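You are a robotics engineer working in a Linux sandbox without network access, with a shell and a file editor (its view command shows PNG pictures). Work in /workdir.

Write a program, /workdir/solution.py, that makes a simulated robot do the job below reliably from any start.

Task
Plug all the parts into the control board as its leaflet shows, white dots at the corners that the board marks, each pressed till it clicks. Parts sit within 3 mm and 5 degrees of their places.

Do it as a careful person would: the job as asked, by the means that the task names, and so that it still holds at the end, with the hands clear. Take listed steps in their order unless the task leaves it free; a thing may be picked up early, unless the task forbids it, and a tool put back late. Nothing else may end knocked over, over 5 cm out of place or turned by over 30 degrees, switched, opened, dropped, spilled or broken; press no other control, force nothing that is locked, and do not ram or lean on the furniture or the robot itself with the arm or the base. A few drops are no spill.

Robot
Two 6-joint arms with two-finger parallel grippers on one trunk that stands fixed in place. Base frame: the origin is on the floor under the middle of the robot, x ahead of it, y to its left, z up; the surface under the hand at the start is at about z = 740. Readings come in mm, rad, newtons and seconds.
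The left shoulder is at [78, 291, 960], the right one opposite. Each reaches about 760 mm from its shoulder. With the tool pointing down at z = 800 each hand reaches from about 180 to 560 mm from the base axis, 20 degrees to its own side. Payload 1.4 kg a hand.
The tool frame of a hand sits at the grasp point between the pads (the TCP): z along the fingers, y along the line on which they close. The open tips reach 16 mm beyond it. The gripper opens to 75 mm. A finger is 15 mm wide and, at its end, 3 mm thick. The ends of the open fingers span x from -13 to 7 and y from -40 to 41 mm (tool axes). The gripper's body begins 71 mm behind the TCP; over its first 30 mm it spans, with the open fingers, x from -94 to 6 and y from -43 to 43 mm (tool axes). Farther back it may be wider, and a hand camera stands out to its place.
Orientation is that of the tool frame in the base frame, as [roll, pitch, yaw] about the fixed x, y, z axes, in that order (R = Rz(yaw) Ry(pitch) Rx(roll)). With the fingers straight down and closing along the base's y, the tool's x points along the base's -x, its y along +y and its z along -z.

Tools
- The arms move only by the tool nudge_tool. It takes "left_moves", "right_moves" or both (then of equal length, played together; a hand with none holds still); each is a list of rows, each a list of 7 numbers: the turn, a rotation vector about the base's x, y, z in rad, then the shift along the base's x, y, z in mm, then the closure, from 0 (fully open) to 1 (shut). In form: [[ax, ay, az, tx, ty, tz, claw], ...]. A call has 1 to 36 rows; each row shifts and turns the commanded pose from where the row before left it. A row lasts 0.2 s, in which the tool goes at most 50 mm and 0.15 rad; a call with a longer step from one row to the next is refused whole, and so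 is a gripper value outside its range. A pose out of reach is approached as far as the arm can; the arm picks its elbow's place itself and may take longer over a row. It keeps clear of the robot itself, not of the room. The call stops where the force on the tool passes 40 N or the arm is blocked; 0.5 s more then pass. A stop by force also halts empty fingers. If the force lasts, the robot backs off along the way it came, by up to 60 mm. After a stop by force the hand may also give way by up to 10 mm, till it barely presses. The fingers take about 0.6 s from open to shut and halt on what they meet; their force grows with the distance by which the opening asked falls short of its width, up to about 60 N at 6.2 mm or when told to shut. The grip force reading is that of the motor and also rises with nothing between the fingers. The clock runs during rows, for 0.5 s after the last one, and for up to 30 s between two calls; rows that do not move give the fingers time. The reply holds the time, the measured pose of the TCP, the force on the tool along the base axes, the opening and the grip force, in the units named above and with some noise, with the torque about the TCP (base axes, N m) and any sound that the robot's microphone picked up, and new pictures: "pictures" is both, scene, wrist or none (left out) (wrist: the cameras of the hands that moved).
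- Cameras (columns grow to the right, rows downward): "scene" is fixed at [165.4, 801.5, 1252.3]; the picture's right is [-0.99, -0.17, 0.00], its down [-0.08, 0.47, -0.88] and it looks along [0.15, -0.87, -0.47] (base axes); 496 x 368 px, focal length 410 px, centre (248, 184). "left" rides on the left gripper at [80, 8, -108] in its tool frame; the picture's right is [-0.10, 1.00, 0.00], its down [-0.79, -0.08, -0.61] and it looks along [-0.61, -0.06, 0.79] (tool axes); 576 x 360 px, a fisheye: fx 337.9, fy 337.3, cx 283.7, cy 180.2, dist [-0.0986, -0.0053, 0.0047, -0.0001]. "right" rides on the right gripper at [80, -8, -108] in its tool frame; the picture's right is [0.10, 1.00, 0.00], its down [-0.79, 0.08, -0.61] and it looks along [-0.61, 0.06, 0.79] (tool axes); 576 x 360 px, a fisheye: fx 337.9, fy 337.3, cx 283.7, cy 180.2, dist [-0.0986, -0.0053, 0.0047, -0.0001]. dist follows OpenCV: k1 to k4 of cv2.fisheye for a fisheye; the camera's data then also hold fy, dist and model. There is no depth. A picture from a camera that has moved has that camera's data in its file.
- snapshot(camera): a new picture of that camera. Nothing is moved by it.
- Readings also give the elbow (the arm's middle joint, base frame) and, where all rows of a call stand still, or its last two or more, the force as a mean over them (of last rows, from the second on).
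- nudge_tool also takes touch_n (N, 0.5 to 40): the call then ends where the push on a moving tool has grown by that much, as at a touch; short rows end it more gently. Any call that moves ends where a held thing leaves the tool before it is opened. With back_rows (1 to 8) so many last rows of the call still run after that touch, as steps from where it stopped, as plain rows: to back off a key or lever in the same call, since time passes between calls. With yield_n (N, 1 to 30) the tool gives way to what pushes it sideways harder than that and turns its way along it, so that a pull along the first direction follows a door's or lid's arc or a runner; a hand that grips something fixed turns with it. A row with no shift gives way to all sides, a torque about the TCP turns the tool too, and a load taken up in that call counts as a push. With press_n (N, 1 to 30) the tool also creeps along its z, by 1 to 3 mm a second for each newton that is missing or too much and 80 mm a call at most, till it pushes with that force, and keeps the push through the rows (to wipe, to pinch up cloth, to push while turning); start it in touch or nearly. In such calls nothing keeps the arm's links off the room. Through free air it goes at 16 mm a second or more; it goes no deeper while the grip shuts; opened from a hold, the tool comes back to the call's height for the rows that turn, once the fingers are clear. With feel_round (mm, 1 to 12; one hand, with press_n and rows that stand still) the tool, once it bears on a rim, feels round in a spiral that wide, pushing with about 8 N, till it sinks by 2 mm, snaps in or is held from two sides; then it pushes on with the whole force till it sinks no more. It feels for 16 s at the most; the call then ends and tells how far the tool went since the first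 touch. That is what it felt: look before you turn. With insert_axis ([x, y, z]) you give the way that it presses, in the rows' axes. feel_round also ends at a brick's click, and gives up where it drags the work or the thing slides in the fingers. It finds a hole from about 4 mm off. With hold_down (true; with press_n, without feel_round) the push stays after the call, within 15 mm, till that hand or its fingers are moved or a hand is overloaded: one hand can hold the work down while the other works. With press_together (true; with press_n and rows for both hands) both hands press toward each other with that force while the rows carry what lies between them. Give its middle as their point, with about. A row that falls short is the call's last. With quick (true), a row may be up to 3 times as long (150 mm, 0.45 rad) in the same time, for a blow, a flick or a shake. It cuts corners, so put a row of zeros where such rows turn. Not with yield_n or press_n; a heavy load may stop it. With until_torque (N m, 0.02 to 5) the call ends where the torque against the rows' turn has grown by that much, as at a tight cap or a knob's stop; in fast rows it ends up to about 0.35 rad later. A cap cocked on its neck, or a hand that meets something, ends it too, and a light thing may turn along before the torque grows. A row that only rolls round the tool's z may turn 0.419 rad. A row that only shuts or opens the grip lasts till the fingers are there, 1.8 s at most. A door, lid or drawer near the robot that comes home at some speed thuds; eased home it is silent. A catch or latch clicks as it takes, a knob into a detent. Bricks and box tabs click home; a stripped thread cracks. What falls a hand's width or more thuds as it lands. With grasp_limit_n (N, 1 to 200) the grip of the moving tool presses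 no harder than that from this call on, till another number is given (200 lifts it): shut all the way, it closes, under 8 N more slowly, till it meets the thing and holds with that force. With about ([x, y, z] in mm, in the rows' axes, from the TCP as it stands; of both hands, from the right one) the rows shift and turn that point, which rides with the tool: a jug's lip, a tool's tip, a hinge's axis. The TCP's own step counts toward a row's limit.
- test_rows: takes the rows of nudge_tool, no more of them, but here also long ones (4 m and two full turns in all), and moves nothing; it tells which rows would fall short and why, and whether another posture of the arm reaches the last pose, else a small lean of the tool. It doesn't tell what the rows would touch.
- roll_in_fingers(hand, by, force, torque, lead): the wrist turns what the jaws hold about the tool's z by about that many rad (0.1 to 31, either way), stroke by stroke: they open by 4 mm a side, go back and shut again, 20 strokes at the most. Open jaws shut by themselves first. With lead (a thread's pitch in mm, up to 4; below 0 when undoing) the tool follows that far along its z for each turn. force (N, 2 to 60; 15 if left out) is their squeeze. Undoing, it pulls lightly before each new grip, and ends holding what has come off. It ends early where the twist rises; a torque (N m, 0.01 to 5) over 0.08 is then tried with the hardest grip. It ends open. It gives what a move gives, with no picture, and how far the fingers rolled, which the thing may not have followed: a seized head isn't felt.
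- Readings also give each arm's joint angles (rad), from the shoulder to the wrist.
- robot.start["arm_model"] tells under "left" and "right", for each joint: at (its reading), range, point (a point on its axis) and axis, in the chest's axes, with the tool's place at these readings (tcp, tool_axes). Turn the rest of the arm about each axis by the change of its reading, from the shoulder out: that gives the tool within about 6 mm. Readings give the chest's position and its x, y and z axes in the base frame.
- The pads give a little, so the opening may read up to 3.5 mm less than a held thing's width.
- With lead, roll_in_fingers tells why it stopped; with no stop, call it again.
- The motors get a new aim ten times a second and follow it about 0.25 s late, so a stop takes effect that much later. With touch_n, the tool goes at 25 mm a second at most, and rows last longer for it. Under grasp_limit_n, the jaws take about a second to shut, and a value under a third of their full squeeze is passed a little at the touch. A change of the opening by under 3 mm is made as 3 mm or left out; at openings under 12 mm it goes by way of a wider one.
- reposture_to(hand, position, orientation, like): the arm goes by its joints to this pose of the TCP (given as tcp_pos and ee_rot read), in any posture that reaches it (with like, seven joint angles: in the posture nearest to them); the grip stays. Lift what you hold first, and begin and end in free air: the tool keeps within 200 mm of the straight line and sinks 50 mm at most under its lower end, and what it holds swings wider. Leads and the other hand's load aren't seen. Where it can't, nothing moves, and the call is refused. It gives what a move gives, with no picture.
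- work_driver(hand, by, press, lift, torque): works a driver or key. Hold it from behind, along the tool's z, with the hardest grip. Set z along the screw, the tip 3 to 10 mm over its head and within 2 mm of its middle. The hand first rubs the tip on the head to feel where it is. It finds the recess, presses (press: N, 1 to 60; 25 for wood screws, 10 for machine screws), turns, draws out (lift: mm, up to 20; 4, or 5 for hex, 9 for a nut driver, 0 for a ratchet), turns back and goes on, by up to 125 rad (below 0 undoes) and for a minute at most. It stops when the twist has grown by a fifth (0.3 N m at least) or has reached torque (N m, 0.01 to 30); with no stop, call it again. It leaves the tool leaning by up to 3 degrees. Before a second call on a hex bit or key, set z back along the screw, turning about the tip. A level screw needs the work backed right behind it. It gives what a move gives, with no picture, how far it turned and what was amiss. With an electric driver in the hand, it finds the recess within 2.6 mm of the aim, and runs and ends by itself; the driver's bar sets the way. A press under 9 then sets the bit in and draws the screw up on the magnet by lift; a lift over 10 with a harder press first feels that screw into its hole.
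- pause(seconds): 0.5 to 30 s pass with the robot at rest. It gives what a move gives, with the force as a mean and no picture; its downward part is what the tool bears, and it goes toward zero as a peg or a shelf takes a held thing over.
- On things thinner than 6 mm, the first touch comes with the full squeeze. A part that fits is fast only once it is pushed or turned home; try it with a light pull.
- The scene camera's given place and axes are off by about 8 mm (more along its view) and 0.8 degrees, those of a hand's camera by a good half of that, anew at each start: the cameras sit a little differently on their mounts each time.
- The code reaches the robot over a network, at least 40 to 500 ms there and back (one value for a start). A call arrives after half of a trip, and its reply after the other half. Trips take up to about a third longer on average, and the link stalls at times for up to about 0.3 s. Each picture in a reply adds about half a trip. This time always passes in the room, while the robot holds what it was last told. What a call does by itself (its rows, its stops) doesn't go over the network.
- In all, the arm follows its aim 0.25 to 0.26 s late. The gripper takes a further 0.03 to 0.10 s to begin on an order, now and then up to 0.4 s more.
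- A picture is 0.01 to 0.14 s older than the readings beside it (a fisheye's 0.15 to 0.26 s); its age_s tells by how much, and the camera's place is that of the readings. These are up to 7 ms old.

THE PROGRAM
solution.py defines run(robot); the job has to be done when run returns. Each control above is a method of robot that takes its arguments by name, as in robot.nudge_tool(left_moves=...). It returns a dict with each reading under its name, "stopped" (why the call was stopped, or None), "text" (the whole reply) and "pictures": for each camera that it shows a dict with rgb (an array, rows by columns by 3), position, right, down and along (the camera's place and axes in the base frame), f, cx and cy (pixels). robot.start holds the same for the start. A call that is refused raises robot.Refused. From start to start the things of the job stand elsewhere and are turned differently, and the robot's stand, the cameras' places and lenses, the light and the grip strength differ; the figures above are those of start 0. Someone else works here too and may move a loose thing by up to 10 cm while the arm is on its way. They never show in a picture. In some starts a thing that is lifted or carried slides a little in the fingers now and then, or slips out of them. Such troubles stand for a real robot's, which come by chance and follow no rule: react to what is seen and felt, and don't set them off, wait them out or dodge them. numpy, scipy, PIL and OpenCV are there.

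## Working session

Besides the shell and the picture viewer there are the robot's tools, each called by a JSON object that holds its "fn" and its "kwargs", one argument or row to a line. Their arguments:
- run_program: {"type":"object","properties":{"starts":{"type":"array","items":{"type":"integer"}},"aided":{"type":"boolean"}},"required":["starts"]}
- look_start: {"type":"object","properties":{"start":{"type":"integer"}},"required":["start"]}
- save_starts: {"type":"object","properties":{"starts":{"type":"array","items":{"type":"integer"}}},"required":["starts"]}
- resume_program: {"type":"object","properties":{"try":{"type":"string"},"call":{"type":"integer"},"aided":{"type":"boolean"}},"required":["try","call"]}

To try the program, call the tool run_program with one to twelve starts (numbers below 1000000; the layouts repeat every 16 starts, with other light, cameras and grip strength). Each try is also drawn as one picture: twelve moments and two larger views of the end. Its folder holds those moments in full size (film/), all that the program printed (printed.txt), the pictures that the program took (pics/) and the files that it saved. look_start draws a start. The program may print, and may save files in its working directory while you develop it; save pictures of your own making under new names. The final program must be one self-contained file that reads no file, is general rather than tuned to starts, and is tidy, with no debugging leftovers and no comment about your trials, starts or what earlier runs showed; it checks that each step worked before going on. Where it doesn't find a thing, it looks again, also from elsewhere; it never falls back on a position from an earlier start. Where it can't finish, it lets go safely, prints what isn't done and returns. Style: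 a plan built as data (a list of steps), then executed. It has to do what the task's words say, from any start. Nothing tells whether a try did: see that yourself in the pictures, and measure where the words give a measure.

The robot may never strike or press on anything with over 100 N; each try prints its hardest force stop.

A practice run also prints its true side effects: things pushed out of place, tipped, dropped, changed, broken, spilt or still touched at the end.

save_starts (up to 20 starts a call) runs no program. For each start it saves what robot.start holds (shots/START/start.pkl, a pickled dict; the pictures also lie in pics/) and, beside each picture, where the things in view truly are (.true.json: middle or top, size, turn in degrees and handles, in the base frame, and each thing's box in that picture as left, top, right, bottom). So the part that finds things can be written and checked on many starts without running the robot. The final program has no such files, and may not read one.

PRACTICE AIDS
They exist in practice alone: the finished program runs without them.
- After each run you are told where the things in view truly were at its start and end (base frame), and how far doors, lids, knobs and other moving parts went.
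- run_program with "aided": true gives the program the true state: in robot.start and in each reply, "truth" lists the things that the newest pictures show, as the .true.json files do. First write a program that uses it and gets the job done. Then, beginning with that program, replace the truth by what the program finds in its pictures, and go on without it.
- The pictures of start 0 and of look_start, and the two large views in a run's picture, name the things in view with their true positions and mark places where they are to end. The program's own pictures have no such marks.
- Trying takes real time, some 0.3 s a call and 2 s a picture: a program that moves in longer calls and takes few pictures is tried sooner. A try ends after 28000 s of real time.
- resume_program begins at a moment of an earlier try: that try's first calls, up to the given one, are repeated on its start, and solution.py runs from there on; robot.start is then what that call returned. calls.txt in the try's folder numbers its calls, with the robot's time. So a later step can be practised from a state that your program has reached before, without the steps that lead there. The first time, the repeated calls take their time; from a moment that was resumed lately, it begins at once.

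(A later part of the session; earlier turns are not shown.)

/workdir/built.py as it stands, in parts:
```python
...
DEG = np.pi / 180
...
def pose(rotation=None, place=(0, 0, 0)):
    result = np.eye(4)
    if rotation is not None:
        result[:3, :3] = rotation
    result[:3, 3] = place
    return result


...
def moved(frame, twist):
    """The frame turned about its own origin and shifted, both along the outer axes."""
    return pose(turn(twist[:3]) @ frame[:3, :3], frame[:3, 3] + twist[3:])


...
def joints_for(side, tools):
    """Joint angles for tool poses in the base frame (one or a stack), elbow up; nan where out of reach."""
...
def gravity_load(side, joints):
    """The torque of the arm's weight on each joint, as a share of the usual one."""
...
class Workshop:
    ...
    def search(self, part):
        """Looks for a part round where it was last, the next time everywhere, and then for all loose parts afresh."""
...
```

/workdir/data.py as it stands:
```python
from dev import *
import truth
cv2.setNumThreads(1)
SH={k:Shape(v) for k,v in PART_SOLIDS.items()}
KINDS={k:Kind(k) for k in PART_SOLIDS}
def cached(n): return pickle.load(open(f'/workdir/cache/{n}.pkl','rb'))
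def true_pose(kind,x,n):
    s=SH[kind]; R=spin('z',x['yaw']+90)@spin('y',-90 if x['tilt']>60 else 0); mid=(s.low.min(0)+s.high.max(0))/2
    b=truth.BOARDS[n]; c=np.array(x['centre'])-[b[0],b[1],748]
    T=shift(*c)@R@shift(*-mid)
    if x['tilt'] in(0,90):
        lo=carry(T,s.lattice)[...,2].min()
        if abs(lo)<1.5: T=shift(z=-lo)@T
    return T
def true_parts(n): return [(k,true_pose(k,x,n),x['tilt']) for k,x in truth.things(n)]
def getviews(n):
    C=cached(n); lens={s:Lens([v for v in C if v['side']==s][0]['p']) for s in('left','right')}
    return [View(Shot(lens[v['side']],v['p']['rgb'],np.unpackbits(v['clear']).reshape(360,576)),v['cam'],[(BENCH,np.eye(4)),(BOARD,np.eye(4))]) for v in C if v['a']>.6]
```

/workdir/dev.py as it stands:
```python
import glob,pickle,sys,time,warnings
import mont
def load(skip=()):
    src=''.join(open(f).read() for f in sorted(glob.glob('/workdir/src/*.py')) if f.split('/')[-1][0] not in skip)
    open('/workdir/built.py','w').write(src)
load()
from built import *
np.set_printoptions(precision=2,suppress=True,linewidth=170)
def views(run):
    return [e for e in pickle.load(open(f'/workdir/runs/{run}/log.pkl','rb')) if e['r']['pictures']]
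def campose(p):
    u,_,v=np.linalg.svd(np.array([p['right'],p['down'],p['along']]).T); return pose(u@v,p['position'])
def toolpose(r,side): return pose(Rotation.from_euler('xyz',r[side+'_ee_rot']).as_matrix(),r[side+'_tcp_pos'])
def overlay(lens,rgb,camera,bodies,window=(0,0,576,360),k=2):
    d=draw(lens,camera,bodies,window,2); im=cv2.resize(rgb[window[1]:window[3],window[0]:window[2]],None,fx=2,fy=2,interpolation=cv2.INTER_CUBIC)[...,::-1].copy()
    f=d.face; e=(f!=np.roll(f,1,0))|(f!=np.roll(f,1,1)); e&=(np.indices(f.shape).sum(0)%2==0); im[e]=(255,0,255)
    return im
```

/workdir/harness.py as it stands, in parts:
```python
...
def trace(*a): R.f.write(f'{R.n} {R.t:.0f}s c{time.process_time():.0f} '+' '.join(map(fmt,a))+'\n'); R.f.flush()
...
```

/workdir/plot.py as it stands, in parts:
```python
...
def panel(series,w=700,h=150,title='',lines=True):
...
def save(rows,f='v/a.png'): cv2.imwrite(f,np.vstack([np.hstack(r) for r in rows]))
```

```bash
cd /workdir; for s in 1 3; do echo == $s; grep -E "RESULT|TROUBLE|SEARCH|STOPPED|PLAN|gone" runs/019_start$s/trace.txt | cut -c1-170; done
```

```text
== 1
21 122s c45 PLAN processor left True 2.07 y -0.00 -0.00 0 [0.00 0.00 26.90] [-140.36 67.58 9.40]
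59 195s c50 TROUBLE the part did not click home
65 210s c52 PLAN processor left True 2.69 x -10.00 -10.00 0 [0.00 -0.08 27.16] [-140.32 69.60 9.40]
83 249s c55 RESULT processor True 63
84 255s c57 PLAN driver left False 5.50 y 50.00 -40.00 0 [8.95 -3.10 26.33] [-121.15 -16.32 8.50]
90 269s c58 TROUBLE the fingers did not get round the part
92 276s c63 PLAN driver left False 6.70 y 50.00 -40.00 0 [8.95 -3.10 26.33] [-121.05 -16.34 8.50]
96 289s c63 TROUBLE the fingers did not grip the part as planned
99 303s c68 PLAN driver right False 5.65 y 50.00 -40.00 0 [8.95 -3.10 26.33] [-120.17 -17.77 8.50]
102 315s c69 TROUBLE the fingers did not get round the part
105 329s c73 PLAN driver right False 6.85 y 50.00 -40.00 0 [8.95 -3.10 26.33] [-120.06 -17.87 8.50]
112 350s c73 TROUBLE the fingers did not get round the part
115 363s c76 PLAN driver left False 7.90 y 50.00 -40.00 0 [8.95 -3.10 26.33] [-120.02 -17.86 8.50]
124 394s c81 PLAN driver left True 1.67 y 5.00 5.00 0 [0.10 -3.10 27.07] [-125.22 45.80 11.00]
142 434s c84 RESULT driver True 59
143 439s c86 PLAN driver left False 9.17 y 0.00 0.00 0 [10.00 0.00 6.50] [48.07 285.35 8.50]
149 457s c87 TROUBLE the fingers did not get round the part
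151 467s c89 PLAN driver left False 9.20 y 5.00 5.00 0 [10.48 0.00 5.89] [48.04 285.40 8.50]
161 494s c94 PLAN driver left False 5.60 y 50.00 -40.00 0 [8.95 -3.10 26.33] [-124.19 48.39 8.50]
165 506s c95 TROUBLE the fingers did not grip the part as planned
167 512s c99 PLAN driver left False 9.98 y 38.39 45.00 0 [11.31 0.00 -4.56] [-113.64 53.68 9.31]
178 554s c104 PLAN driver right False 6.05 y 50.00 -40.00 0 [8.95 -3.10 26.33] [-124.80 45.74 8.50]
193 601s c108 PLAN driver left True 1.78 y 10.00 10.00 0 [-3.04 -3.10 28.23] [-63.52 -139.91 11.00]
210 636s c111 RESULT driver True 68
211 640s c113 PLAN regulator left True 3.07 x 10.00 10.00 0 [0.20 -2.87 27.78] [-52.76 166.70 9.50]
217 654s c114 TROUBLE the fingers did not get round the part
219 658s c115 PLAN regulator left True 3.59 x 45.01 45.00 0 [0.00 3.89 26.12] [-52.92 166.92 9.50]
237 698s c118 RESULT regulator True 27
238 706s c124 PLAN receiver left False 6.34 x 35.00 35.00 0 [0.00 -9.05 5.64] [185.16 264.83 1.99]
248 745s c128 PLAN receiver left True 4.26 x -40.00 50.00 0 [0.00 9.55 26.00] [-130.54 49.69 10.00]
267 793s c130 RESULT receiver True 30
268 799s c133 PLAN relay left False 5.33 y 50.00 -40.00 0 [10.28 0.00 27.61] [-62.55 226.37 7.80]
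277 833s c138 PLAN relay left True 0.80 y -0.00 -0.00 0 [-1.50 0.00 26.85] [-129.84 49.60 15.35]
295 873s c140 RESULT relay True 28
296 876s c143 PLAN relay left False 5.56 y 30.01 30.00 0 [12.01 0.00 10.15] [124.44 24.03 7.80]
308 908s c146 PLAN relay left True 2.08 y -34.99 55.00 0 [12.25 0.00 25.76] [-128.79 47.97 7.80]
321 939s c149 STOPPED stopped in row 4 (left hand): the arm was blocked; the commanded pose is now the measured one
329 953s c150 STOPPED stopped in row 4 (left hand): the arm was blocked; the commanded pose is now the measured one
330 955s c150 STOPPED stopped in row 6 (left hand): the arm was blocked; the commanded pose is now the measured one
333 960s c150 RESULT relay True 38
335 971s c152 PLAN grey terminal right False 9.94 y 35.00 35.00 0 [14.46 0.00 17.48] [105.71 -56.06 7.55]
349 1010s c157 PLAN grey terminal left False 6.39 y 49.99 -40.00 0 [12.86 0.00 27.73] [-126.98 49.21 7.55]
361 1045s c161 PLAN grey terminal left True 1.82 y 30.00 30.00 0 [-3.20 0.00 27.91] [-130.66 51.59 11.25]
369 1068s c163 TROUBLE the part did not click home
375 1087s c166 PLAN grey terminal left False 10.42 y 50.00 -40.00 0 [-14.04 0.00 19.83] [-135.29 37.80 7.55]
386 1127s c174 PLAN grey terminal left False 6.46 y -39.99 50.00 0 [-8.11 0.00 -4.27] [-128.36 48.81 11.25]
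398 1175s c178 PLAN grey terminal left True 2.82 y -29.99 60.00 0 [-9.21 0.00 25.20] [-147.07 138.10 7.55]
403 1197s c180 TROUBLE the part did not click home
409 1220s c183 PLAN grey terminal left True 4.02 y -29.99 60.00 0 [-9.21 0.00 25.20] [-148.82 138.40 7.55]
417 1246s c185 TROUBLE the part did not click home
423 1266s c187 PLAN grey terminal left True 5.22 y -30.00 60.00 0 [-9.21 0.00 25.20] [-151.48 137.90 7.55]
431 1290s c189 TROUBLE the part did not click home
437 1313s c192 PLAN grey terminal left True 6.42 y -30.00 60.00 0 [-9.21 0.00 25.20] [-153.13 136.19 7.55]
445 1340s c194 TROUBLE the part did not click home
451 1364s c199 PLAN grey terminal left True 7.62 y -30.00 60.00 0 [-9.21 0.00 25.20] [-155.61 136.63 7.55]
457 1390s c202 TROUBLE the part did not click home
463 1410s c206 PLAN grey terminal left True 8.82 y -30.00 60.00 0 [-9.21 0.00 25.20] [-158.57 136.49 7.55]
468 1430s c208 TROUBLE the part did not click home
475 1461s c213 PLAN grey terminal right False 9.37 y 49.99 -40.00 0 [-8.11 0.00 26.77] [-157.38 134.24 7.54]
478 1471s c213 TROUBLE the fingers did not get round the part
481 1487s c217 PLAN grey terminal left False 9.78 y -12.40 5.00 0 [14.14 0.00 7.26] [-158.06 136.23 11.98]
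491 1524s c224 PLAN grey terminal left False 6.20 y -10.00 -10.00 0 [-8.90 0.00 10.29] [-127.40 53.96 7.55]
502 1570s c229 SEARCH grey terminal 1
506 1595s c235 PLAN grey terminal right True 2.89 y -30.00 60.00 0 [-9.21 0.00 25.20] [-147.68 -87.08 7.55]
514 1622s c238 TROUBLE the part did not click home
519 1638s c239 RESULT grey terminal False 186
520 1643s c242 PLAN orange terminal right False 9.61 y 10.00 10.00 0 [14.54 0.00 11.77] [85.70 -274.64 7.55]
530 1679s c248 PLAN orange terminal left False 6.11 y 50.00 -40.00 0 [12.86 0.00 27.73] [-119.23 -25.08 7.55]
539 1712s c252 PLAN orange terminal left True 1.55 x -20.00 -20.00 0 [2.95 1.24 27.82] [-140.47 211.03 11.25]
554 1747s c255 RESULT orange terminal True 35
557 1764s c259 PLAN green terminal right False 8.82 y -35.00 55.00 0 [21.96 0.00 17.23] [-120.33 -206.40 7.55]
570 1809s c266 PLAN green terminal left True 1.47 x 0.00 -0.00 0 [2.95 -1.50 27.25] [-119.73 39.32 11.25]
583 1844s c268 RESULT green terminal True 29
585 1857s c273 PLAN green terminal right False 11.10 z 30.00 30.00 0 [14.96 5.20 11.25] [144.38 -293.52 7.55]
595 1893s c279 PLAN green terminal left False 6.13 y 50.00 -40.00 0 [12.86 0.00 27.73] [-113.20 -25.88 7.55]
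604 1926s c284 PLAN green terminal left True 1.47 x -0.00 -0.00 0 [2.95 -1.50 27.25] [-140.62 210.81 11.25]
619 1961s c286 STOPPED stopped in row 4 (left hand): the arm was blocked; the commanded pose is now the measured one
628 1976s c287 STOPPED stopped in row 3 (left hand): the force on the tool passed its limit at 40 N (the readings are from after the stop); the commanded pose is now the 
631 1981s c287 RESULT green terminal True 48
633 1993s c291 PLAN red fuse right True 4.59 y -30.00 60.00 0 [14.41 0.00 25.07] [-109.41 -120.97 4.45]
645 2024s c294 STOPPED stopped in row 4 (right hand): the arm was blocked; the commanded pose is now the measured one
648 2029s c294 RESULT red fuse True 17
650 2043s c297 PLAN orange fuse left False 7.53 y -4.99 -5.00 0 [14.31 0.00 17.78] [-171.08 -2.71 4.45]
658 2064s c300 SEARCH orange fuse 1
662 2082s c305 PLAN orange fuse left True 3.79 y -34.99 55.00 0 [14.34 0.00 25.06] [-130.47 87.26 4.45]
675 2118s c308 STOPPED stopped in row 3 (left hand): the arm was blocked; the commanded pose is now the measured one
676 2120s c308 STOPPED stopped in row 5 (left hand): the arm was blocked; the commanded pose is now the measured one
679 2125s c308 RESULT orange fuse True 31
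681 2136s c313 PLAN green fuse right False 7.59 y 5.00 5.00 0 [-14.31 0.00 17.78] [-161.84 -252.94 4.45]
690 2167s c317 PLAN green fuse right True 3.80 y -35.00 55.00 0 [-14.34 0.00 25.06] [-113.05 -45.54 4.45]
702 2202s c320 STOPPED stopped in row 4 (right hand): the arm was blocked; the commanded pose is now the measured one
705 2207s c320 RESULT green fuse True 26
707 2218s c321 PLAN knob left True 1.41 y 35.00 35.00 0 [-4.14 0.00 19.29] [72.90 223.86 8.15]
713 2234s c322 TROUBLE the fingers did not get round the part
715 2240s c324 PLAN knob left True 0.95 y 10.00 10.00 0 [-3.47 0.00 19.21] [73.02 224.09 8.15]
734 2283s c326 RESULT knob True 29
== 3
21 120s c50 PLAN processor right True 6.51 y 45.00 45.00 0 [-7.07 0.00 24.96] [116.82 66.73 9.41]
24 129s c51 TROUBLE the fingers did not get round the part
26 134s c53 PLAN processor right True 7.70 y 45.00 45.00 0 [-7.07 0.00 24.96] [118.33 66.80 9.40]
36 160s c55 STOPPED stopped in row 4 (right hand): the arm was blocked (hand on something outside); the commanded pose is now the measured one
37 163s c55 STOPPED stopped in row 7 (right hand): the arm was blocked (hand on something outside); the commanded pose is now the measured one
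38 165s c55 STOPPED stopped in row 8 (right hand): the arm was blocked (hand on something outside); the commanded pose is now the measured one
41 169s c55 RESULT processor True 21
42 175s c60 PLAN driver left False 9.90 y 15.31 -5.00 0 [18.54 0.00 4.86] [-189.84 232.97 1.52]
56 223s c68 PLAN driver right False 5.57 y 50.00 -40.00 0 [8.95 -3.10 26.33] [-125.83 36.43 8.50]
68 258s c72 PLAN driver right True 1.77 y 10.00 10.00 0 [-3.04 -3.10 28.23] [-137.34 132.50 11.00]
70 266s c73 TROUBLE the fingers did not get round the part
72 271s c76 PLAN driver right True 2.13 y 30.00 30.00 0 [-4.85 -3.10 28.41] [-137.52 132.32 11.00]
87 306s c78 RESULT driver True 46
88 312s c82 PLAN driver right False 9.23 y 20.00 20.00 0 [11.19 0.00 3.73] [78.17 -142.87 8.50]
90 324s c83 TROUBLE the fingers did not get round the part
92 329s c87 PLAN driver right False 9.42 y 40.01 40.00 0 [10.14 0.00 0.53] [78.48 -142.02 8.50]
94 337s c88 TROUBLE the fingers did not get round the part
96 343s c91 PLAN driver right False 10.17 z 25.00 25.00 0 [11.15 -6.85 11.00] [78.47 -142.48 8.50]
98 352s c92 TROUBLE the fingers did not get round the part
100 359s c96 PLAN driver right False 10.43 y 20.00 20.00 0 [11.19 0.00 3.73] [78.23 -143.02 8.50]
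109 390s c101 PLAN driver right False 5.57 y 50.00 -40.00 0 [8.95 -3.10 26.33] [-108.30 39.67 8.50]
122 432s c105 PLAN driver right True 1.77 y 10.00 10.00 0 [-3.04 -3.10 28.23] [-138.12 130.23 11.00]
124 440s c106 TROUBLE the fingers did not get round the part
126 444s c108 PLAN driver right True 2.13 y 30.00 30.00 0 [-4.85 -3.10 28.41] [-138.49 130.18 11.00]
144 482s c110 RESULT driver True 57
145 487s c113 PLAN regulator right True 2.69 x 5.00 5.00 0 [0.00 -1.53 26.93] [-123.19 83.80 9.50]
161 524s c115 RESULT regulator True 17
162 528s c118 PLAN receiver right True 5.43 y 45.00 45.00 0 [-6.01 0.00 26.77] [142.73 112.65 10.15]
171 552s c120 STOPPED stopped in row 4 (right hand): the arm was blocked; the commanded pose is now the measured one
172 554s c120 STOPPED stopped in row 6 (right hand): the arm was blocked; the commanded pose is now the measured one
175 559s c120 RESULT receiver True 14
176 565s c123 SEARCH relay 1
180 586s c128 PLAN relay right False 4.97 y 50.02 -40.00 0 [10.28 0.00 27.61] [-113.27 -73.38 7.81]
189 615s c132 PLAN relay right True 1.03 y 20.00 20.00 0 [3.04 0.00 28.08] [-128.86 -1.34 15.35]
205 651s c135 STOPPED stopped in row 4 (right hand): the arm was blocked; the commanded pose is now the measured one
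206 652s c135 STOPPED stopped in row 6 (right hand): the arm was blocked; the commanded pose is now the measured one
216 668s c136 STOPPED stopped in row 4 (right hand): the arm was blocked; the commanded pose is now the measured one
226 684s c137 STOPPED stopped in row 4 (right hand): the arm was blocked; the commanded pose is now the measured one
236 700s c138 STOPPED stopped in row 4 (right hand): the arm was blocked; the commanded pose is now the measured one
237 702s c138 STOPPED stopped in row 7 (right hand): the arm was blocked; the commanded pose is now the measured one
238 703s c138 STOPPED stopped in row 7 (right hand): the arm was blocked; the commanded pose is now the measured one
248 719s c139 STOPPED stopped in row 4 (right hand): the arm was blocked; the commanded pose is now the measured one
258 735s c140 STOPPED stopped in row 4 (right hand): the arm was blocked; the commanded pose is now the measured one
259 737s c140 STOPPED stopped in row 7 (right hand): the arm was blocked; the commanded pose is now the measured one
260 738s c140 STOPPED stopped in row 7 (right hand): the arm was blocked; the commanded pose is now the measured one
272 758s c140 RESULT relay True 97
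274 770s c143 PLAN relay left False 9.76 z 44.99 45.00 -16 [10.25 -6.01 15.35] [148.46 214.55 7.79]
280 783s c143 TROUBLE the fingers did not get round the part
282 788s c145 PLAN relay left False 10.88 z 45.00 45.00 -16 [10.25 -6.01 15.35] [148.30 214.53 7.79]
294 823s c149 PLAN relay right True 2.08 y -35.02 55.00 0 [12.25 0.00 25.76] [-128.63 4.36 7.81]
304 852s c151 STOPPED stopped in row 4 (right hand): the arm was blocked; the commanded pose is now the measured one
305 855s c151 STOPPED stopped in row 7 (right hand): the arm was blocked; the commanded pose is now the measured one
308 860s c151 RESULT relay True 36
309 864s c153 PLAN grey terminal right False 6.24 y 45.01 -45.00 0 [14.26 0.00 26.81] [131.12 -145.79 7.55]
322 900s c157 PLAN grey terminal right True 1.46 x -10.00 -10.00 0 [2.95 0.18 27.53] [-128.40 1.20 11.25]
336 932s c160 RESULT grey terminal True 28
337 939s c163 PLAN orange terminal right False 5.81 y 50.00 -40.00 0 [13.42 0.00 21.39] [-171.97 -281.36 7.55]
349 975s c168 PLAN orange terminal right True 1.53 x -15.00 -15.00 0 [2.95 0.21 27.87] [-126.27 0.14 11.25]
362 1006s c170 RESULT orange terminal True 26
363 1015s c174 PLAN green terminal right False 6.89 y 50.00 -40.00 0 [12.86 0.00 27.73] [-156.36 -133.59 7.55]
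372 1044s c180 PLAN green terminal right False 8.15 y 50.00 -40.00 0 [-14.04 0.00 19.83] [-127.32 19.27 7.55]
385 1081s c189 PLAN green terminal right False 6.07 y -40.00 50.00 0 [-7.70 0.00 3.22] [-122.02 2.38 11.25]
391 1099s c189 TROUBLE the fingers did not get round the part
393 1114s c205 PLAN green terminal right False 6.54 y 54.99 -35.00 0 [-7.94 0.00 -3.70] [-121.96 2.33 11.25]
405 1154s c210 PLAN green terminal right True 3.23 y -35.00 55.00 0 [-7.94 0.00 26.20] [-124.39 2.42 7.55]
411 1170s c210 TROUBLE the fingers did not get round the part
413 1176s c213 PLAN green terminal right True 4.28 y -35.00 55.00 0 [-7.94 0.00 26.20] [-124.50 1.91 7.55]
428 1210s c216 STOPPED stopped in row 5 (right hand): the arm was blocked; the commanded pose is now the measured one
429 1212s c216 STOPPED stopped in row 7 (right hand): the arm was blocked; the commanded pose is now the measured one
432 1217s c216 RESULT green terminal True 70
433 1221s c218 PLAN green terminal right False 10.18 y 40.00 40.00 0 [14.43 0.00 -2.30] [91.89 -179.33 7.55]
446 1263s c223 PLAN green terminal left False 6.05 y 50.00 -40.00 0 [13.42 0.00 21.39] [-125.49 0.97 7.55]
448 1272s c224 TROUBLE the fingers did not get round the part
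451 1284s c226 PLAN green terminal right False 6.39 y -35.00 55.00 0 [13.84 0.00 26.20] [-126.57 1.41 7.55]
461 1319s c231 PLAN green terminal right True 1.74 x -25.00 -25.00 0 [2.95 -2.68 27.65] [-123.92 -0.82 11.25]
478 1361s c234 RESULT green terminal True 46
479 1367s c237 PLAN red fuse right False 6.54 y -5.00 -5.00 0 [-14.31 0.00 17.78] [-34.90 -217.73 4.44]
493 1403s c242 PLAN red fuse right True 2.80 y -35.01 55.00 0 [-14.34 0.00 25.06] [-128.08 0.90 4.45]
505 1432s c244 STOPPED stopped in row 4 (right hand): the arm was blocked; the commanded pose is now the measured one
506 1434s c244 STOPPED stopped in row 6 (right hand): the arm was blocked; the commanded pose is now the measured one
509 1439s c244 RESULT red fuse True 31
510 1444s c248 PLAN orange fuse right False 7.61 y -5.00 -5.00 0 [14.71 0.00 16.75] [-128.44 -203.35 4.44]
520 1479s c252 PLAN orange fuse left True 3.79 y -35.00 55.00 0 [14.34 0.00 25.06] [-129.82 1.15 4.45]
531 1510s c254 STOPPED stopped in row 4 (left hand): the arm was blocked; the commanded pose is now the measured one
534 1515s c255 TROUBLE the part did not click home
540 1538s c257 PLAN orange fuse left True 3.73 y -40.00 50.00 0 [-13.41 0.00 26.27] [-125.53 1.06 4.45]
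550 1568s c260 STOPPED stopped in row 4 (left hand): the arm was blocked; the commanded pose is now the measured one
551 1570s c260 STOPPED stopped in row 7 (left hand): the arm was blocked; the commanded pose is now the measured one
554 1575s c260 RESULT orange fuse True 45
556 1587s c262 PLAN green fuse right False 9.54 y 35.01 35.00 0 [14.46 0.00 10.39] [142.10 15.66 4.45]
567 1614s c266 PLAN green fuse right True 3.79 y -35.00 55.00 0 [14.34 0.00 25.06] [-129.06 -2.46 4.45]
579 1646s c268 STOPPED stopped in row 4 (right hand): the arm was blocked; the commanded pose is now the measured one
580 1648s c268 STOPPED stopped in row 7 (right hand): the arm was blocked; the commanded pose is now the measured one
583 1653s c268 RESULT green fuse True 29
584 1658s c271 PLAN knob right True 1.18 y 25.01 25.00 0 [-5.49 0.00 19.93] [13.29 147.83 8.15]
599 1690s c274 RESULT knob True 16
```

View /workdir/runs/019_start1/film.png

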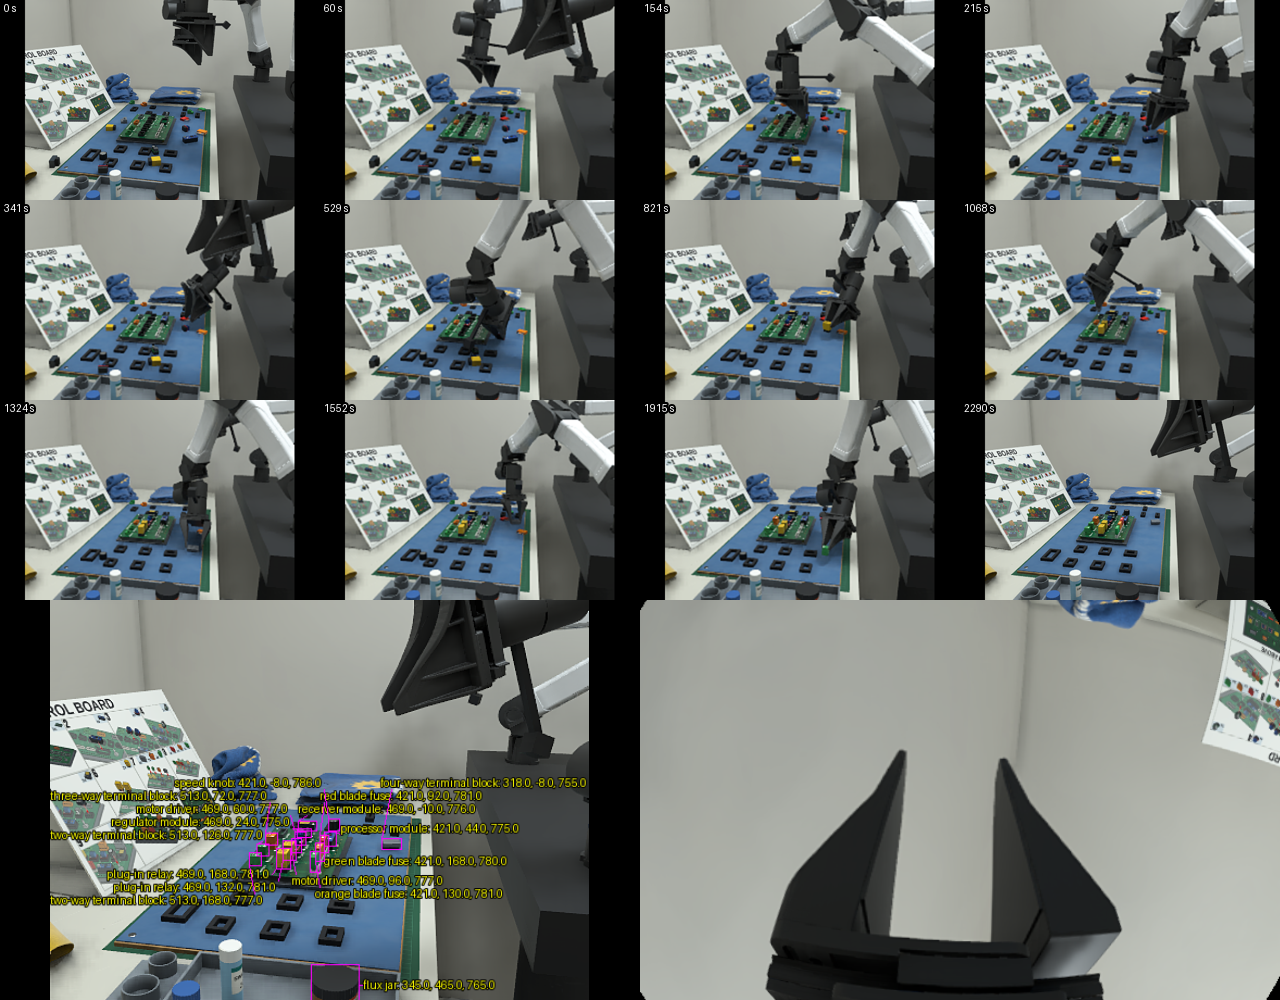

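```bash
cd /workdir
cat > tr.py <<'E'
import sys,re
run,a,b=sys.argv[1],int(sys.argv[2]),int(sys.argv[3]); pat=sys.argv[4] if len(sys.argv)>4 else '.'
import glob
for l in open(glob.glob(f'runs/{run}*/trace.txt')[0]):
    m=re.match(r'(\d+) (\d+)s c\d+ (.*)',l)
    if m and a<=int(m[1])<=b and re.search(pat,m[3]) and not m[3].startswith(('travel','CHECKP')): print(m[1],re.sub(r'(\d\.\d)\d',r'\1',m[3]) if not m[3].startswith(('grip','hover','insp','held','look')) else m[3][:150])
E
for s in 1 3; do echo == $s; grep -B7 "did not get round" runs/019_start$s/trace.txt | grep -E "down|TROUBLE" | awk '{ if ($4=="down") printf "%s %s %s %s; ", $1,$5,$6,$7; else print ""}'; done; python3 tr.py 019_start1 361 403 'grip|held|hover|insp|above|TROU|closed|put|PLAN'
```

```text
== 1
86 [-2.81 -0.42 -0.48]; 87 [-3.72 0.07 0.10]; 88 [-3.03 0.00 0.00]; 89 [-3.10 0.34 -0.08]; 90 [-3.45 0.35 0.32]; 
101 [-4.07 -0.35 -2.67]; 102 [-6.89 0.51 -1.29]; 
108 [-1.56 -0.67 -0.13]; 109 [-2.41 -0.42 -0.10]; 110 [-2.30 0.31 0.09]; 111 [-2.47 0.28 0.08]; 112 [-2.64 -0.08 0.24]; 
145 [-0.48 1.55 -3.30]; 146 [-0.17 1.61 -3.20]; 147 [-0.24 1.49 -3.11]; 148 [-0.34 1.46 -3.11]; 149 [-0.41 1.34 -3.01]; 
213 [0.60 -1.45 -3.75]; 214 [-0.96 -2.69 -3.04]; 215 [-0.62 -2.54 -2.68]; 216 [-1.58 -0.79 -2.49]; 217 [-1.16 -1.04 -2.26]; 
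477 [-4.31 0.10 -2.92]; 478 [-7.47 -1.58 -2.47]; 
709 [-4.04 1.00 -2.48]; 710 [-3.79 0.52 -2.57]; 711 [-3.48 -0.16 -2.54]; 712 [-3.55 -0.20 -2.49]; 713 [-3.64 0.16 -2.31]; 
== 3
23 [5.61 2.52 1.57]; 24 [-14.18 -6.57 -8.37]; 
70 [-1.76 -3.42 -6.48]; 
90 [-4.59 -2.79 -6.79]; 
94 [-7.70 -2.01 -6.26]; 
98 [-4.23 1.48 -5.94]; 
124 [-1.24 -3.20 -7.08]; 
276 [-5.00 1.09 -1.44]; 277 [-4.85 0.13 -0.94]; 278 [-4.49 0.16 -1.14]; 279 [-3.73 0.70 -1.27]; 280 [-3.47 0.18 -1.20]; 
387 [3.81 -4.15 -1.71]; 388 [3.32 0.66 -1.68]; 389 [2.80 0.93 -1.57]; 390 [2.94 1.00 -1.33]; 391 [2.79 0.83 -0.78]; 
407 [3.34 2.23 0.70]; 408 [3.58 1.35 0.62]; 409 [2.87 1.68 0.12]; 410 [2.79 0.58 0.17]; 411 [2.99 0.41 0.33]; 
448 [-10.16 4.02 -2.23]; 
361 inspect grey terminal 0.50 0.68 [0.30 0.14] True
361 PLAN grey terminal left True 1.8 y 30.0 30.0 0 [-3.2 0.0 27.9] [-130.6 51.5 11.2]
362 hover 0.50 0.76 [-0.00 -0.00 -0.14 0.18 -0.07 -0.01]
367 closed 29.3 30.4
367 held 0.56 [0.21 0.06 0.47 1.38 0.46 1.34]
369 grip [0.72 0.82] [128.51 90.49 141.37] True 0.00 [0.07 6.49 -0.24 -3.14 -0.34 3.76]
369 TROUBLE the part did not click home
371 grip [0.79 0.87] [195.45 197.81 280.88] False 0.00 [-0.31 7.71 0.14 1.08 0.01 -1.81]
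372 put [-0.2 -0.1 -0.0 2.1 -0.9 -0.2]
375 inspect grey terminal 0.42 0.65 [15.79 179.94] True
375 PLAN grey terminal left False 10.4 y 50.0 -40.0 0 [-14.0 0.0 19.8] [-135.2 37.8 7.5]
376 hover 0.40 0.59 [-0.01 0.00 -0.08 -0.06 0.11 -0.01]
379 closed 29.4 30.4
379 held 0.52 [0.05 -0.20 0.09 1.48 0.69 -1.93]
381 grip [0.24 0.53] [194.46 150.29 191.62] True 0.00 [0.01 -10.35 -0.36 -4.96 -0.21 5.54]
382 put [-10.6 5.5 0.1 0.4 -2.5 -0.4]
386 inspect grey terminal 0.58 0.70 [0.37 180.00] True
386 PLAN grey terminal left False 6.4 y -39.9 50.0 0 [-8.1 0.0 -4.2] [-128.3 48.8 11.2]
389 hover 0.65 0.67 [-0.01 0.00 0.42 -0.04 0.24 -0.01]
391 closed 29.4 30.4
391 held 0.68 [0.13 -0.26 -0.17 -0.69 -0.02 -0.86]
393 grip [0.75 0.86] [271.42 256.90 409.57] True 0.00 [-0.07 -2.13 0.11 -2.50 0.01 3.79]
394 put [-3.5 -0.0 0.2 -1.4 -5.5 -0.8]
398 inspect grey terminal 0.54 0.83 [4.05 0.42] True
398 PLAN grey terminal left True 2.8 y -29.9 60.0 0 [-9.2 0.0 25.2] [-147.0 138.1 7.5]
399 hover 0.66 0.87 [0.00 -0.00 -0.21 0.10 0.00 -0.00]
401 closed 29.3 30.4
401 held 0.84 [0.41 -0.28 -0.68 -1.26 0.01 0.61]
403 grip [0.00 0.00] [487.16 487.16 486.94] False 0.00 [0.00 0.00 0.00 0.00 0.00 0.00]
403 TROUBLE the part did not click home
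```

```bash
cd /workdir; cat show.py ev.py; cat > cl.py <<'E'
import sys,pickle,glob,numpy as np
def calls(run):
    f=open(glob.glob(f'runs/{run}*/calls.pkl')[0],'rb'); out=[]
    while True:
        try: out.append(pickle.load(f))
        except EOFError: return out
if __name__=='__main__':
    C=calls(sys.argv[1]); np.set_printoptions(precision=1,suppress=True,linewidth=200)
    for n in range(int(sys.argv[2]),int(sys.argv[3])+1):
        name,k,r=C[n]; s='left' if 'left_moves' in k else 'right'; m=np.array(k[s+'_moves'])
        print(n,s[0],len(m),'cmd',m[:,3:6].sum(0),np.degrees(m[:,:3].sum(0)),'pos',np.array(r[s+'_tcp_pos']),'F',np.array(r[s+'_wrist_force']),'T',np.array(r[s+'_ft_torque'])*10,r[s+'_finger_gap'],r.get('heard') or '')
E
python3 cl.py 019_start1 85 90; python3 cl.py 019_start1 100 102;  python3 cl.py 019_start1 144 149; python3 cl.py 019_start1 708 713; python3 cl.py 019_start3 22 24; python3 cl.py 019_start3 69 70; python3 cl.py 019_start3 89 90; python3 cl.py 019_start3 447 448
```

```text
"""show.py run n1 n2 ... [-w half] [-k part] : crops of kept pictures, plain and with overlay"""
from dev import *
import argparse
ap=argparse.ArgumentParser(); ap.add_argument('run'); ap.add_argument('n',nargs='+'); ap.add_argument('-w',type=int,default=70); ap.add_argument('-k',type=int,default=None); ap.add_argument('-c',type=int,default=0); ap.add_argument('-s',type=float,default=1); ap.add_argument('-p',action='store_true'); ap.add_argument('-o',action='store_true')
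SH={k:Shape(v) for k,v in PART_SOLIDS.items()}
def loadkeep(run,n):
    f=sorted(glob.glob(f'/workdir/runs/{run}/keep/{int(n.split("_")[0]):04d}_{n.split("_")[1] if "_" in n else "*"}.pkl'))[-1]; d=pickle.load(open(f,'rb')); d['p']['rgb']=cv2.imdecode(d['p']['rgb'],1); d['lens']=Lens(d['p']); d['cam']=d['tool']@d['mount']; return d
def bodies_of(d): return [(BENCH,np.eye(4)),(BOARD,d.get('board',np.eye(4)))]+[(SH[k],d['tool']@g if g is not None else f) for k,f,g,_ in d['parts'] if f is not None]
if __name__=='__main__':
    a=ap.parse_args(); A=[];B=[]
    for n in a.n:
        d=loadkeep(a.run,n); bod=bodies_of(d); rgb=d['p']['rgb']
        if a.w:
            held=[d['tool']@g@shift(z=10) for k,f,g,_ in d['parts'] if g is not None]
            c=held[0][:3,3] if held else (d['parts'][a.k][1]@shift(z=10))[:3,3] if a.k is not None else d['tool'][:3,3]
            u=np.clip(d['lens'].project(carry(inverse(d['cam']),c)).astype(int),a.w,[576-a.w,360-a.w]); w=(u[0]-a.w,u[1]-a.w,u[0]+a.w,u[1]+a.w)
        else: w=(0,0,576,360)
        o=overlay(d['lens'],rgb,d['cam'],bod+finger_bodies(d['tool'],d['gap']),w)[::-1,::-1]
        A.append(cv2.resize(rgb[w[1]:w[3],w[0]:w[2],::-1],None,fx=2,fy=2,interpolation=cv2.INTER_CUBIC)[::-1,::-1]); B.append(o)
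    ims=A if a.p else B if a.o else A+B
    mont.mont([np.ascontiguousarray(i) for i in ims],a.c or len(a.n),a.s,'v/a.png',a.n*2)
from data import *
from show import loadkeep
from types import SimpleNamespace as NS
def shot_of(d,held=None):
    h=Hand.__new__(Hand); h.lens=d['lens']; h.mount=d['mount']; h.gap=d['gap']; h.side=d['side']; h.reply={'pictures':{d['side']:d['p']}}; h.load=None
    return h.shots()[0]
def cases(run,tag):
    for l in open(f'runs/{run}/trace.txt'):
        w=l.split()
        if w[3]=='inspect': name=' '.join(w[4:6]) if w[5] in('terminal','fuse') else w[4]
        if w[3]==tag:
            d=loadkeep(run,f'{w[0]}_{tag}')
            c=[i for i,p in enumerate(d['parts']) if p[0]==name and p[1] is not None and not p[3]]
            held=[i for i in c if d['parts'][i][2] is not None]
            i=held[0] if held else min(c,key=lambda i:np.linalg.norm(d['lens'].project(carry(inverse(d['cam']),d['parts'][i][1][:3,3]))-(284,90 if tag=='inspect' else 180)))
            bodies=[(BENCH,np.eye(4)),(BOARD,d.get('board',np.eye(4)))]+[(SH[k],f) for j,(k,f,g,_) in enumerate(d['parts']) if f is not None and j!=i]
            yield int(w[0]),KINDS[name],d['tool']@d['parts'][i][2] if held else d['parts'][i][1],bodies,d
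85 l 13 cmd [-16.8  -8.4 -13.8] [ 19.8 -43.3  18.6] pos [334.8  57.3 798.4] F [-0.1 -1.1 -0.2] T [-0.1  0.3  0. ] 37.8 
86 l 8 cmd [ -5.8   4.  -45.7] [ 2.6  1.1 -1.8] pos [333.6  57.  765. ] F [0.2 0.  0.5] T [-0.5  0.5  0.2] 37.8 
87 l 4 cmd [ 1.3 -4.9  6.1] [-1.5  1.   0. ] pos [333.8  57.7 765. ] F [ 0.5  0.3 -0.8] T [ 0.1 -0.5  0.2] 37.8 
88 l 4 cmd [-0.2 -0.4 -0.5] [-0.6  0.2  0.5] pos [333.4  57.4 764.6] F [ 0.1  0.6 -0.6] T [ 0.  -0.6  0.2] 37.8 
89 l 4 cmd [ 0.1  0.  -0. ] [-0.1  0.1 -0. ] pos [333.2  57.7 764.7] F [0.2 0.8 0. ] T [ 0.2 -0.5 -0.1] 37.8 
90 l 4 cmd [ 0.1 -0.3  0.1] [-0.4 -0.3  0.6] pos [333.7  57.9 764.7] F [0.3 0.8 0.3] T [ 0.1 -0.3 -0.1] 37.8 
100 r 20 cmd [-11.  -18.5   2.8] [ 35.2 -32.5 -26. ] pos [335.2  50.  800.7] F [ 2.4  1.  -1.5] T [-0.5  0.2  0.7] 38.0 
101 r 8 cmd [ -8.8   0.2 -44.8] [-1.   0.4  2.5] pos [331.3  54.  773.4] F [ 0.5 -0.4  1.1] T [-0.2 -0.1 -0.3] 38.0 
102 r 4 cmd [3.7 1.3 0.8] [ 1.2  0.1 -1.4] pos [333.1  56.3 774.6] F [ 0.2 -0.3  2.2] T [-0.4  0.3 -0.1] 38.0 
144 l 31 cmd [ -9.5 -10.1 -25.6] [  -4.3    4.8 -158.5] pos [512.  372.  800.6] F [ 0.4 -0.9  0.7] T [0.  0.2 0. ] 31.5 
145 l 8 cmd [ -0.3  -3.6 -35. ] [-0.3 -0.6 -0.8] pos [513.7 368.3 768.8] F [1.2 0.3 1. ] T [0.  0.3 0.3] 31.5 
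146 l 4 cmd [3.4 3.1 9.3] [ 0.7 -1.2  0.9] pos [513.7 368.6 768.7] F [0.5 0.  0.1] T [-0.1  0.2 -0.4] 31.5 
147 l 4 cmd [-0.   0.3 -0. ] [ 0.1  0.  -0. ] pos [513.6 368.5 768.6] F [0.5 0.3 1. ] T [ 0.   0.4 -0.3] 31.5 
148 l 4 cmd [ 0.  -0.1 -0. ] [ 0. -0. -0.] pos [513.6 368.4 768.6] F [1.7 0.6 0.7] T [ 0.  -0.1  0. ] 31.5 
149 l 4 cmd [ 0.  -0.1 -0. ] [ 0. -0. -0.] pos [513.5 368.3 768.5] F [ 0.3  0.4 -0.4] T [ 0.1  0.1 -0.3] 31.5 
708 l 20 cmd [  2.8 -11.    3.7] [ 32.2 -23.1 -85. ] pos [534.1 299.6 796.6] F [ 2.4  0.1 -0.8] T [-0.2  0.6  0.1] 29.4 
709 l 8 cmd [ -5.9   0.4 -49.3] [0.  1.4 4.4] pos [535.8 302.5 768.6] F [0.3 1.3 1.5] T [-0.4  0.4 -0.3] 29.4 
710 l 4 cmd [ 1.8 -1.5  1.3] [-1.8  0.  -0.3] pos [535.8 301.6 768.5] F [-1.1 -0.5  0.1] T [0.4 0.  0. ] 29.4 
711 l 4 cmd [-0.  -0.4  0. ] [-0.2  0.  -0.1] pos [535.9 300.9 768.3] F [-1.7  0.3  0.7] T [ 0.6  0.1 -0.1] 29.4 
712 l 4 cmd [0.1 1.7 0.1] [ 0.6 -0.1  0.5] pos [536.  300.9 768.3] F [-1.7 -0.6  1.7] T [ 0.1  0.2 -0.3] 29.4 
713 l 4 cmd [ 0.   0.1 -0. ] [-0.  -0.   0.1] pos [536.  301.3 768.2] F [-0.8  0.   0.7] T [ 0.   0.  -0.6] 29.4 
22 r 12 cmd [ 14.8 -12.4  -3.4] [ 9.4 -6.  39. ] pos [631.5 -62.8 816.3] F [-2.   0.3  1. ] T [-0.6  0.3  0.3] 54.0 
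23 r 9 cmd [ -6.3   4.1 -42.8] [-0.2  0.6  0.8] pos [622.4 -61.5 770.2] F [-2.3 -0.9  0.3] T [-0.3  0.4 -0.6] 54.0 
24 r 4 cmd [ 7.   1.9 18.9] [ 0.9 -0.8 -0.3] pos [634.1 -57.9 792.7] F [-1.8 -0.5  0.5] T [ 0.  -0.2 -0.4] 54.0 
69 r 17 cmd [ 13.3 -13.6  13.5] [ 7.4 -1.4 65.5] pos [381.   15.1 814. ] F [ 1.9  2.5 -0.5] T [-0.3  0.2 -0.2] 37.6 
70 r 8 cmd [ -5.6  -5.3 -50.7] [-2.6  0.6 -0.9] pos [380.9  16.4 785.3] F [-0.3 -0.4  0.4] T [0.  0.3 0.6] 37.6 
89 r 33 cmd [-10.   22.2 -11.5] [ -6.6 -35.6 162.1] pos [ 586.1 -267.8  797.1] F [ 1.6 -0.5  1.2] T [-0.3  0.3 -0.5] 32.0 
90 r 7 cmd [  0.7  -4.2 -29.1] [-0.6 -1.2 -0.2] pos [ 590.7 -268.7  777.4] F [-0.2  0.2  0.3] T [-0.2  0.6 -0.5] 32.0 
447 l 17 cmd [4.1 8.6 4.7] [-27.4 -17.3   5.2] pos [ 388.2 -102.3  794.9] F [ 1.7 -1.7 -1.8] T [0.6 0.2 0. ] 24.0 
448 l 8 cmd [ -5.4   1.4 -51.3] [1.4 0.4 1.5] pos [ 392.1 -109.1  772. ] F [-0.2  0.3  2.5] T [ 0.1  0.1 -0.5] 24.0 
```

```bash
cd /workdir; cat plot.py; cat src/f_kin.py; sed -n 1,12p t8.py | cut -c1-200
```

```text
import numpy as np,cv2
COL=[(200,0,0),(0,0,220),(0,150,0),(200,0,200),(0,150,200),(0,0,0)]
def panel(series,w=700,h=150,title='',lines=True):
    im=np.full((h,w,3),255,np.uint8); S=[(np.arange(len(s)),s) if not isinstance(s,tuple) else s for s in series]
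    X=np.concatenate([s[0] for s in S]); Y=np.concatenate([s[1] for s in S]); x0,x1=np.nanmin(X),np.nanmax(X); y0,y1=np.nanpercentile(Y,[0.5,99.5]); p=(y1-y0)*.08+1e-9; y0-=p; y1+=p
    st=10**np.floor(np.log10((y1-y0)/2)); st*=2 if (y1-y0)/st>10 else 1
    for v in np.arange(np.ceil(y0/st)*st,y1,st):
        y=int((y1-v)/(y1-y0)*h); cv2.line(im,(35,y),(w,y),(215,215,215)); cv2.putText(im,f'{v:.3g}' if abs(v)>1e-9 else '0',(0,y+3),0,.33,(0,0,0))
    for k,(x,y) in enumerate(S):
        P=np.c_[35+(x-x0)/(x1-x0+1e-9)*(w-40),np.clip((y1-y)/(y1-y0),-1,2)*h]; P=P[~np.isnan(P).any(1)].astype(np.int32)
        if lines: cv2.polylines(im,[P],False,COL[k%6],1,cv2.LINE_AA)
        for q in P: cv2.circle(im,tuple(map(int,q)),1,COL[k%6],-1)
    cv2.putText(im,f'{title} x {x0:.3g}..{x1:.3g}',(40,10),0,.38,(0,0,0)); im[-1]=0
    return im
def save(rows,f='v/a.png'): cv2.imwrite(f,np.vstack([np.hstack(r) for r in rows]))


# ---------------------------------------------------------------- the arm's joints

JOINT_LOW = np.array([-2.58, -1.53, 0.30, -1.53, -1.53, -2.05])
JOINT_HIGH = np.array([2.58, 2.05, 3.05, 1.53, 1.53, 2.05])
JOINT_AXES = np.array([(0, 0, 1), (0, 1, 0), (0, 1, 0), (0, 1, 0), (-1, 0, 0), (0, 0, 1)], float)
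JOINT_STEPS = np.array([(0, 0, 0), (20, 0, 0), (0, 0, 264), (-60, 0, 245), (0, 0, 74), (0, 0, 0)], float)
STIFFNESS = np.array([80, 80, 80, 10, 10, 10.0])
WRIST_TO_TOOL = np.array([44, 0, 166.3])
SHOULDER = {"left": np.array([60, 300, 960.0]), "right": np.array([60, -300, 960.0])}
SIDE = {"left": 1, "right": -1}


def joints_for(side, tools):
    """Joint angles for tool poses in the base frame (one or a stack), elbow up; nan where out of reach."""
    axes = tools[..., :3, :3]
    x, y, z = np.moveaxis(tools[..., :3, 3] - axes @ WRIST_TO_TOOL - SHOULDER[side], -1, 0)
    swing = np.arctan2(y, x)
    cos, sin = np.cos(swing)[..., None], np.sin(swing)[..., None]
    outward = cos * axes[..., 0, :] + sin * axes[..., 1, :]
    across = cos * axes[..., 1, :] - sin * axes[..., 0, :]
    pitch = np.arctan2(outward[..., 2], axes[..., 2, 2]) % (2 * np.pi)
    reach, height = np.hypot(x, y) - 20 - 74 * np.sin(pitch), z - 74 * np.cos(pitch)
    upper, fore = 264, np.hypot(60, 245)
    bend = (reach ** 2 + height ** 2 - upper ** 2 - fore ** 2) / (2 * upper * fore)
    bend = np.arccos(np.where(np.abs(bend) < 1, bend, np.nan))
    shoulder = np.arctan2(reach, height) - np.arctan2(fore * np.sin(bend), upper + fore * np.cos(bend))
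    elbow = bend + np.arctan2(60, 245)
    return np.stack([swing, shoulder, elbow, pitch - shoulder - elbow, np.arcsin(across[..., 2].clip(-1, 1)),
                     np.arctan2(across[..., 0], across[..., 1])], -1)


def slack(side, tools):
    """How far the tightest joint is from its end, in rad; -1 where out of reach."""
    joints = joints_for(side, tools)
    return np.nan_to_num(np.minimum(joints - JOINT_LOW, JOINT_HIGH - joints).min(-1), nan=-1)


def chain(side, joints):
    """The frames of the six links and of the tool."""
    frames, frame = [], pose(None, SHOULDER[side])
    for step, axis, angle in zip(JOINT_STEPS, JOINT_AXES, joints):
        frame = frame @ pose(turn(axis * angle), step)
        frames.append(frame)
    return frames + [frame @ pose(None, WRIST_TO_TOOL)]


def jacobian(side, joints, point):
    """How the tool turns and how a point of its frame moves with each joint, a column to each."""
    frames = chain(side, joints)
    axes = np.array([frame[:3, :3] @ axis for frame, axis in zip(frames, JOINT_AXES)])
    return np.c_[axes, np.cross(axes, carry(frames[-1], point) - np.array(frames)[:-1, :3, 3])].T
from t6 import *
DATA=[]
for run,s in(('017_start2','right'),('017_start5','left')):
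    L=calls(run); T=toolpose(L[0][2],s); D=[]
    for n,k,r in L[1:]:
        Cs=[joints_for(s,T)]
        for row in k.get(s+'_moves',[]): T=moved(T,np.array(row[:6])); Cs.append(joints_for(s,T))
        q=joints_for(s,toolpose(r,s)); d=np.diff(Cs,axis=0); d=d[np.abs(d).max(1)>1e-6] if len(d) else d
        hd=np.zeros(6)
        for x in d: hd=np.where(np.abs(x)>.02*DEG,np.sign(x),hd)
        pulse=len(d)>1 and (np.sign(d[-1])*np.sign(d[-2])<0).sum()>=1 and np.abs(d[-1]).max()<3*DEG and len(k[s+'_moves'])-len(d)==1
        D.append((Cs[-1]/DEG,q/DEG,np.abs(gravity_load(s,q)),hd,np.full(6,pulse),np.full(6,len(d))))
```

```bash
cd /workdir; cat > t12.py <<'E'
from built import *
from cl import calls
import plot
def tp(r,s): return pose(Rotation.from_euler('xyz',r[s+'_ee_rot']).as_matrix(),r[s+'_tcp_pos'])
def series(run,s):
    L=calls(run); T=tp(L[0][2],s); D=[]; hd=np.zeros(6); q0=joints_for(s,T); seg=0
    for i,(n,k,r) in enumerate(L[1:],1):
        if s+'_moves' not in k: continue
        Cs=[joints_for(s,T)]
        for row in k[s+'_moves']: T=moved(T,np.array(row[:6])); Cs.append(joints_for(s,T))
        q=joints_for(s,tp(r,s)); d=np.diff(Cs,axis=0); rest=0
        for x in d:
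            hd=np.where(np.abs(x)>.02*DEG,np.sign(x),hd); rest=rest+1 if np.abs(x).max()<1e-6 else 0
        D.append(dict(n=i,C=np.array(Cs)/DEG,q=q/DEG,q0=q0/DEG,g=gravity_load(s,q),hd=hd.copy(),rest=rest,seg=seg,pic='pictures' in k,stop=bool(r['stopped']),t=r['time_s']))
        q0=q
        if r['stopped']: T=tp(r,s); seg+=1
    return D
if __name__=='__main__':
    rows=[]
    for run,s in(('019_start1','left'),('019_start3','right')):
        D=[d for d in series(run,s) if d['rest']>=2 and not d['stop']]; r=[]
        for j in range(1,6):
            ser=[]
            for sg in(1,-1):
                E=[d for d in D if (d['q'][j]-d['q0'][j])*sg>.5 and d['hd'][j]==sg]
                ser.append((np.array([d['n'] if 0 else d['g'][j] for d in E]),np.array([d['C'][-1,j]-d['q'][j] for d in E])))
            r.append(plot.panel(ser,600,190,f'{run} j{j+1}',False))
        rows.append(r)
    plot.save(list(zip(*rows)))
E
python3 t12.py
```

```text
(no output)
```

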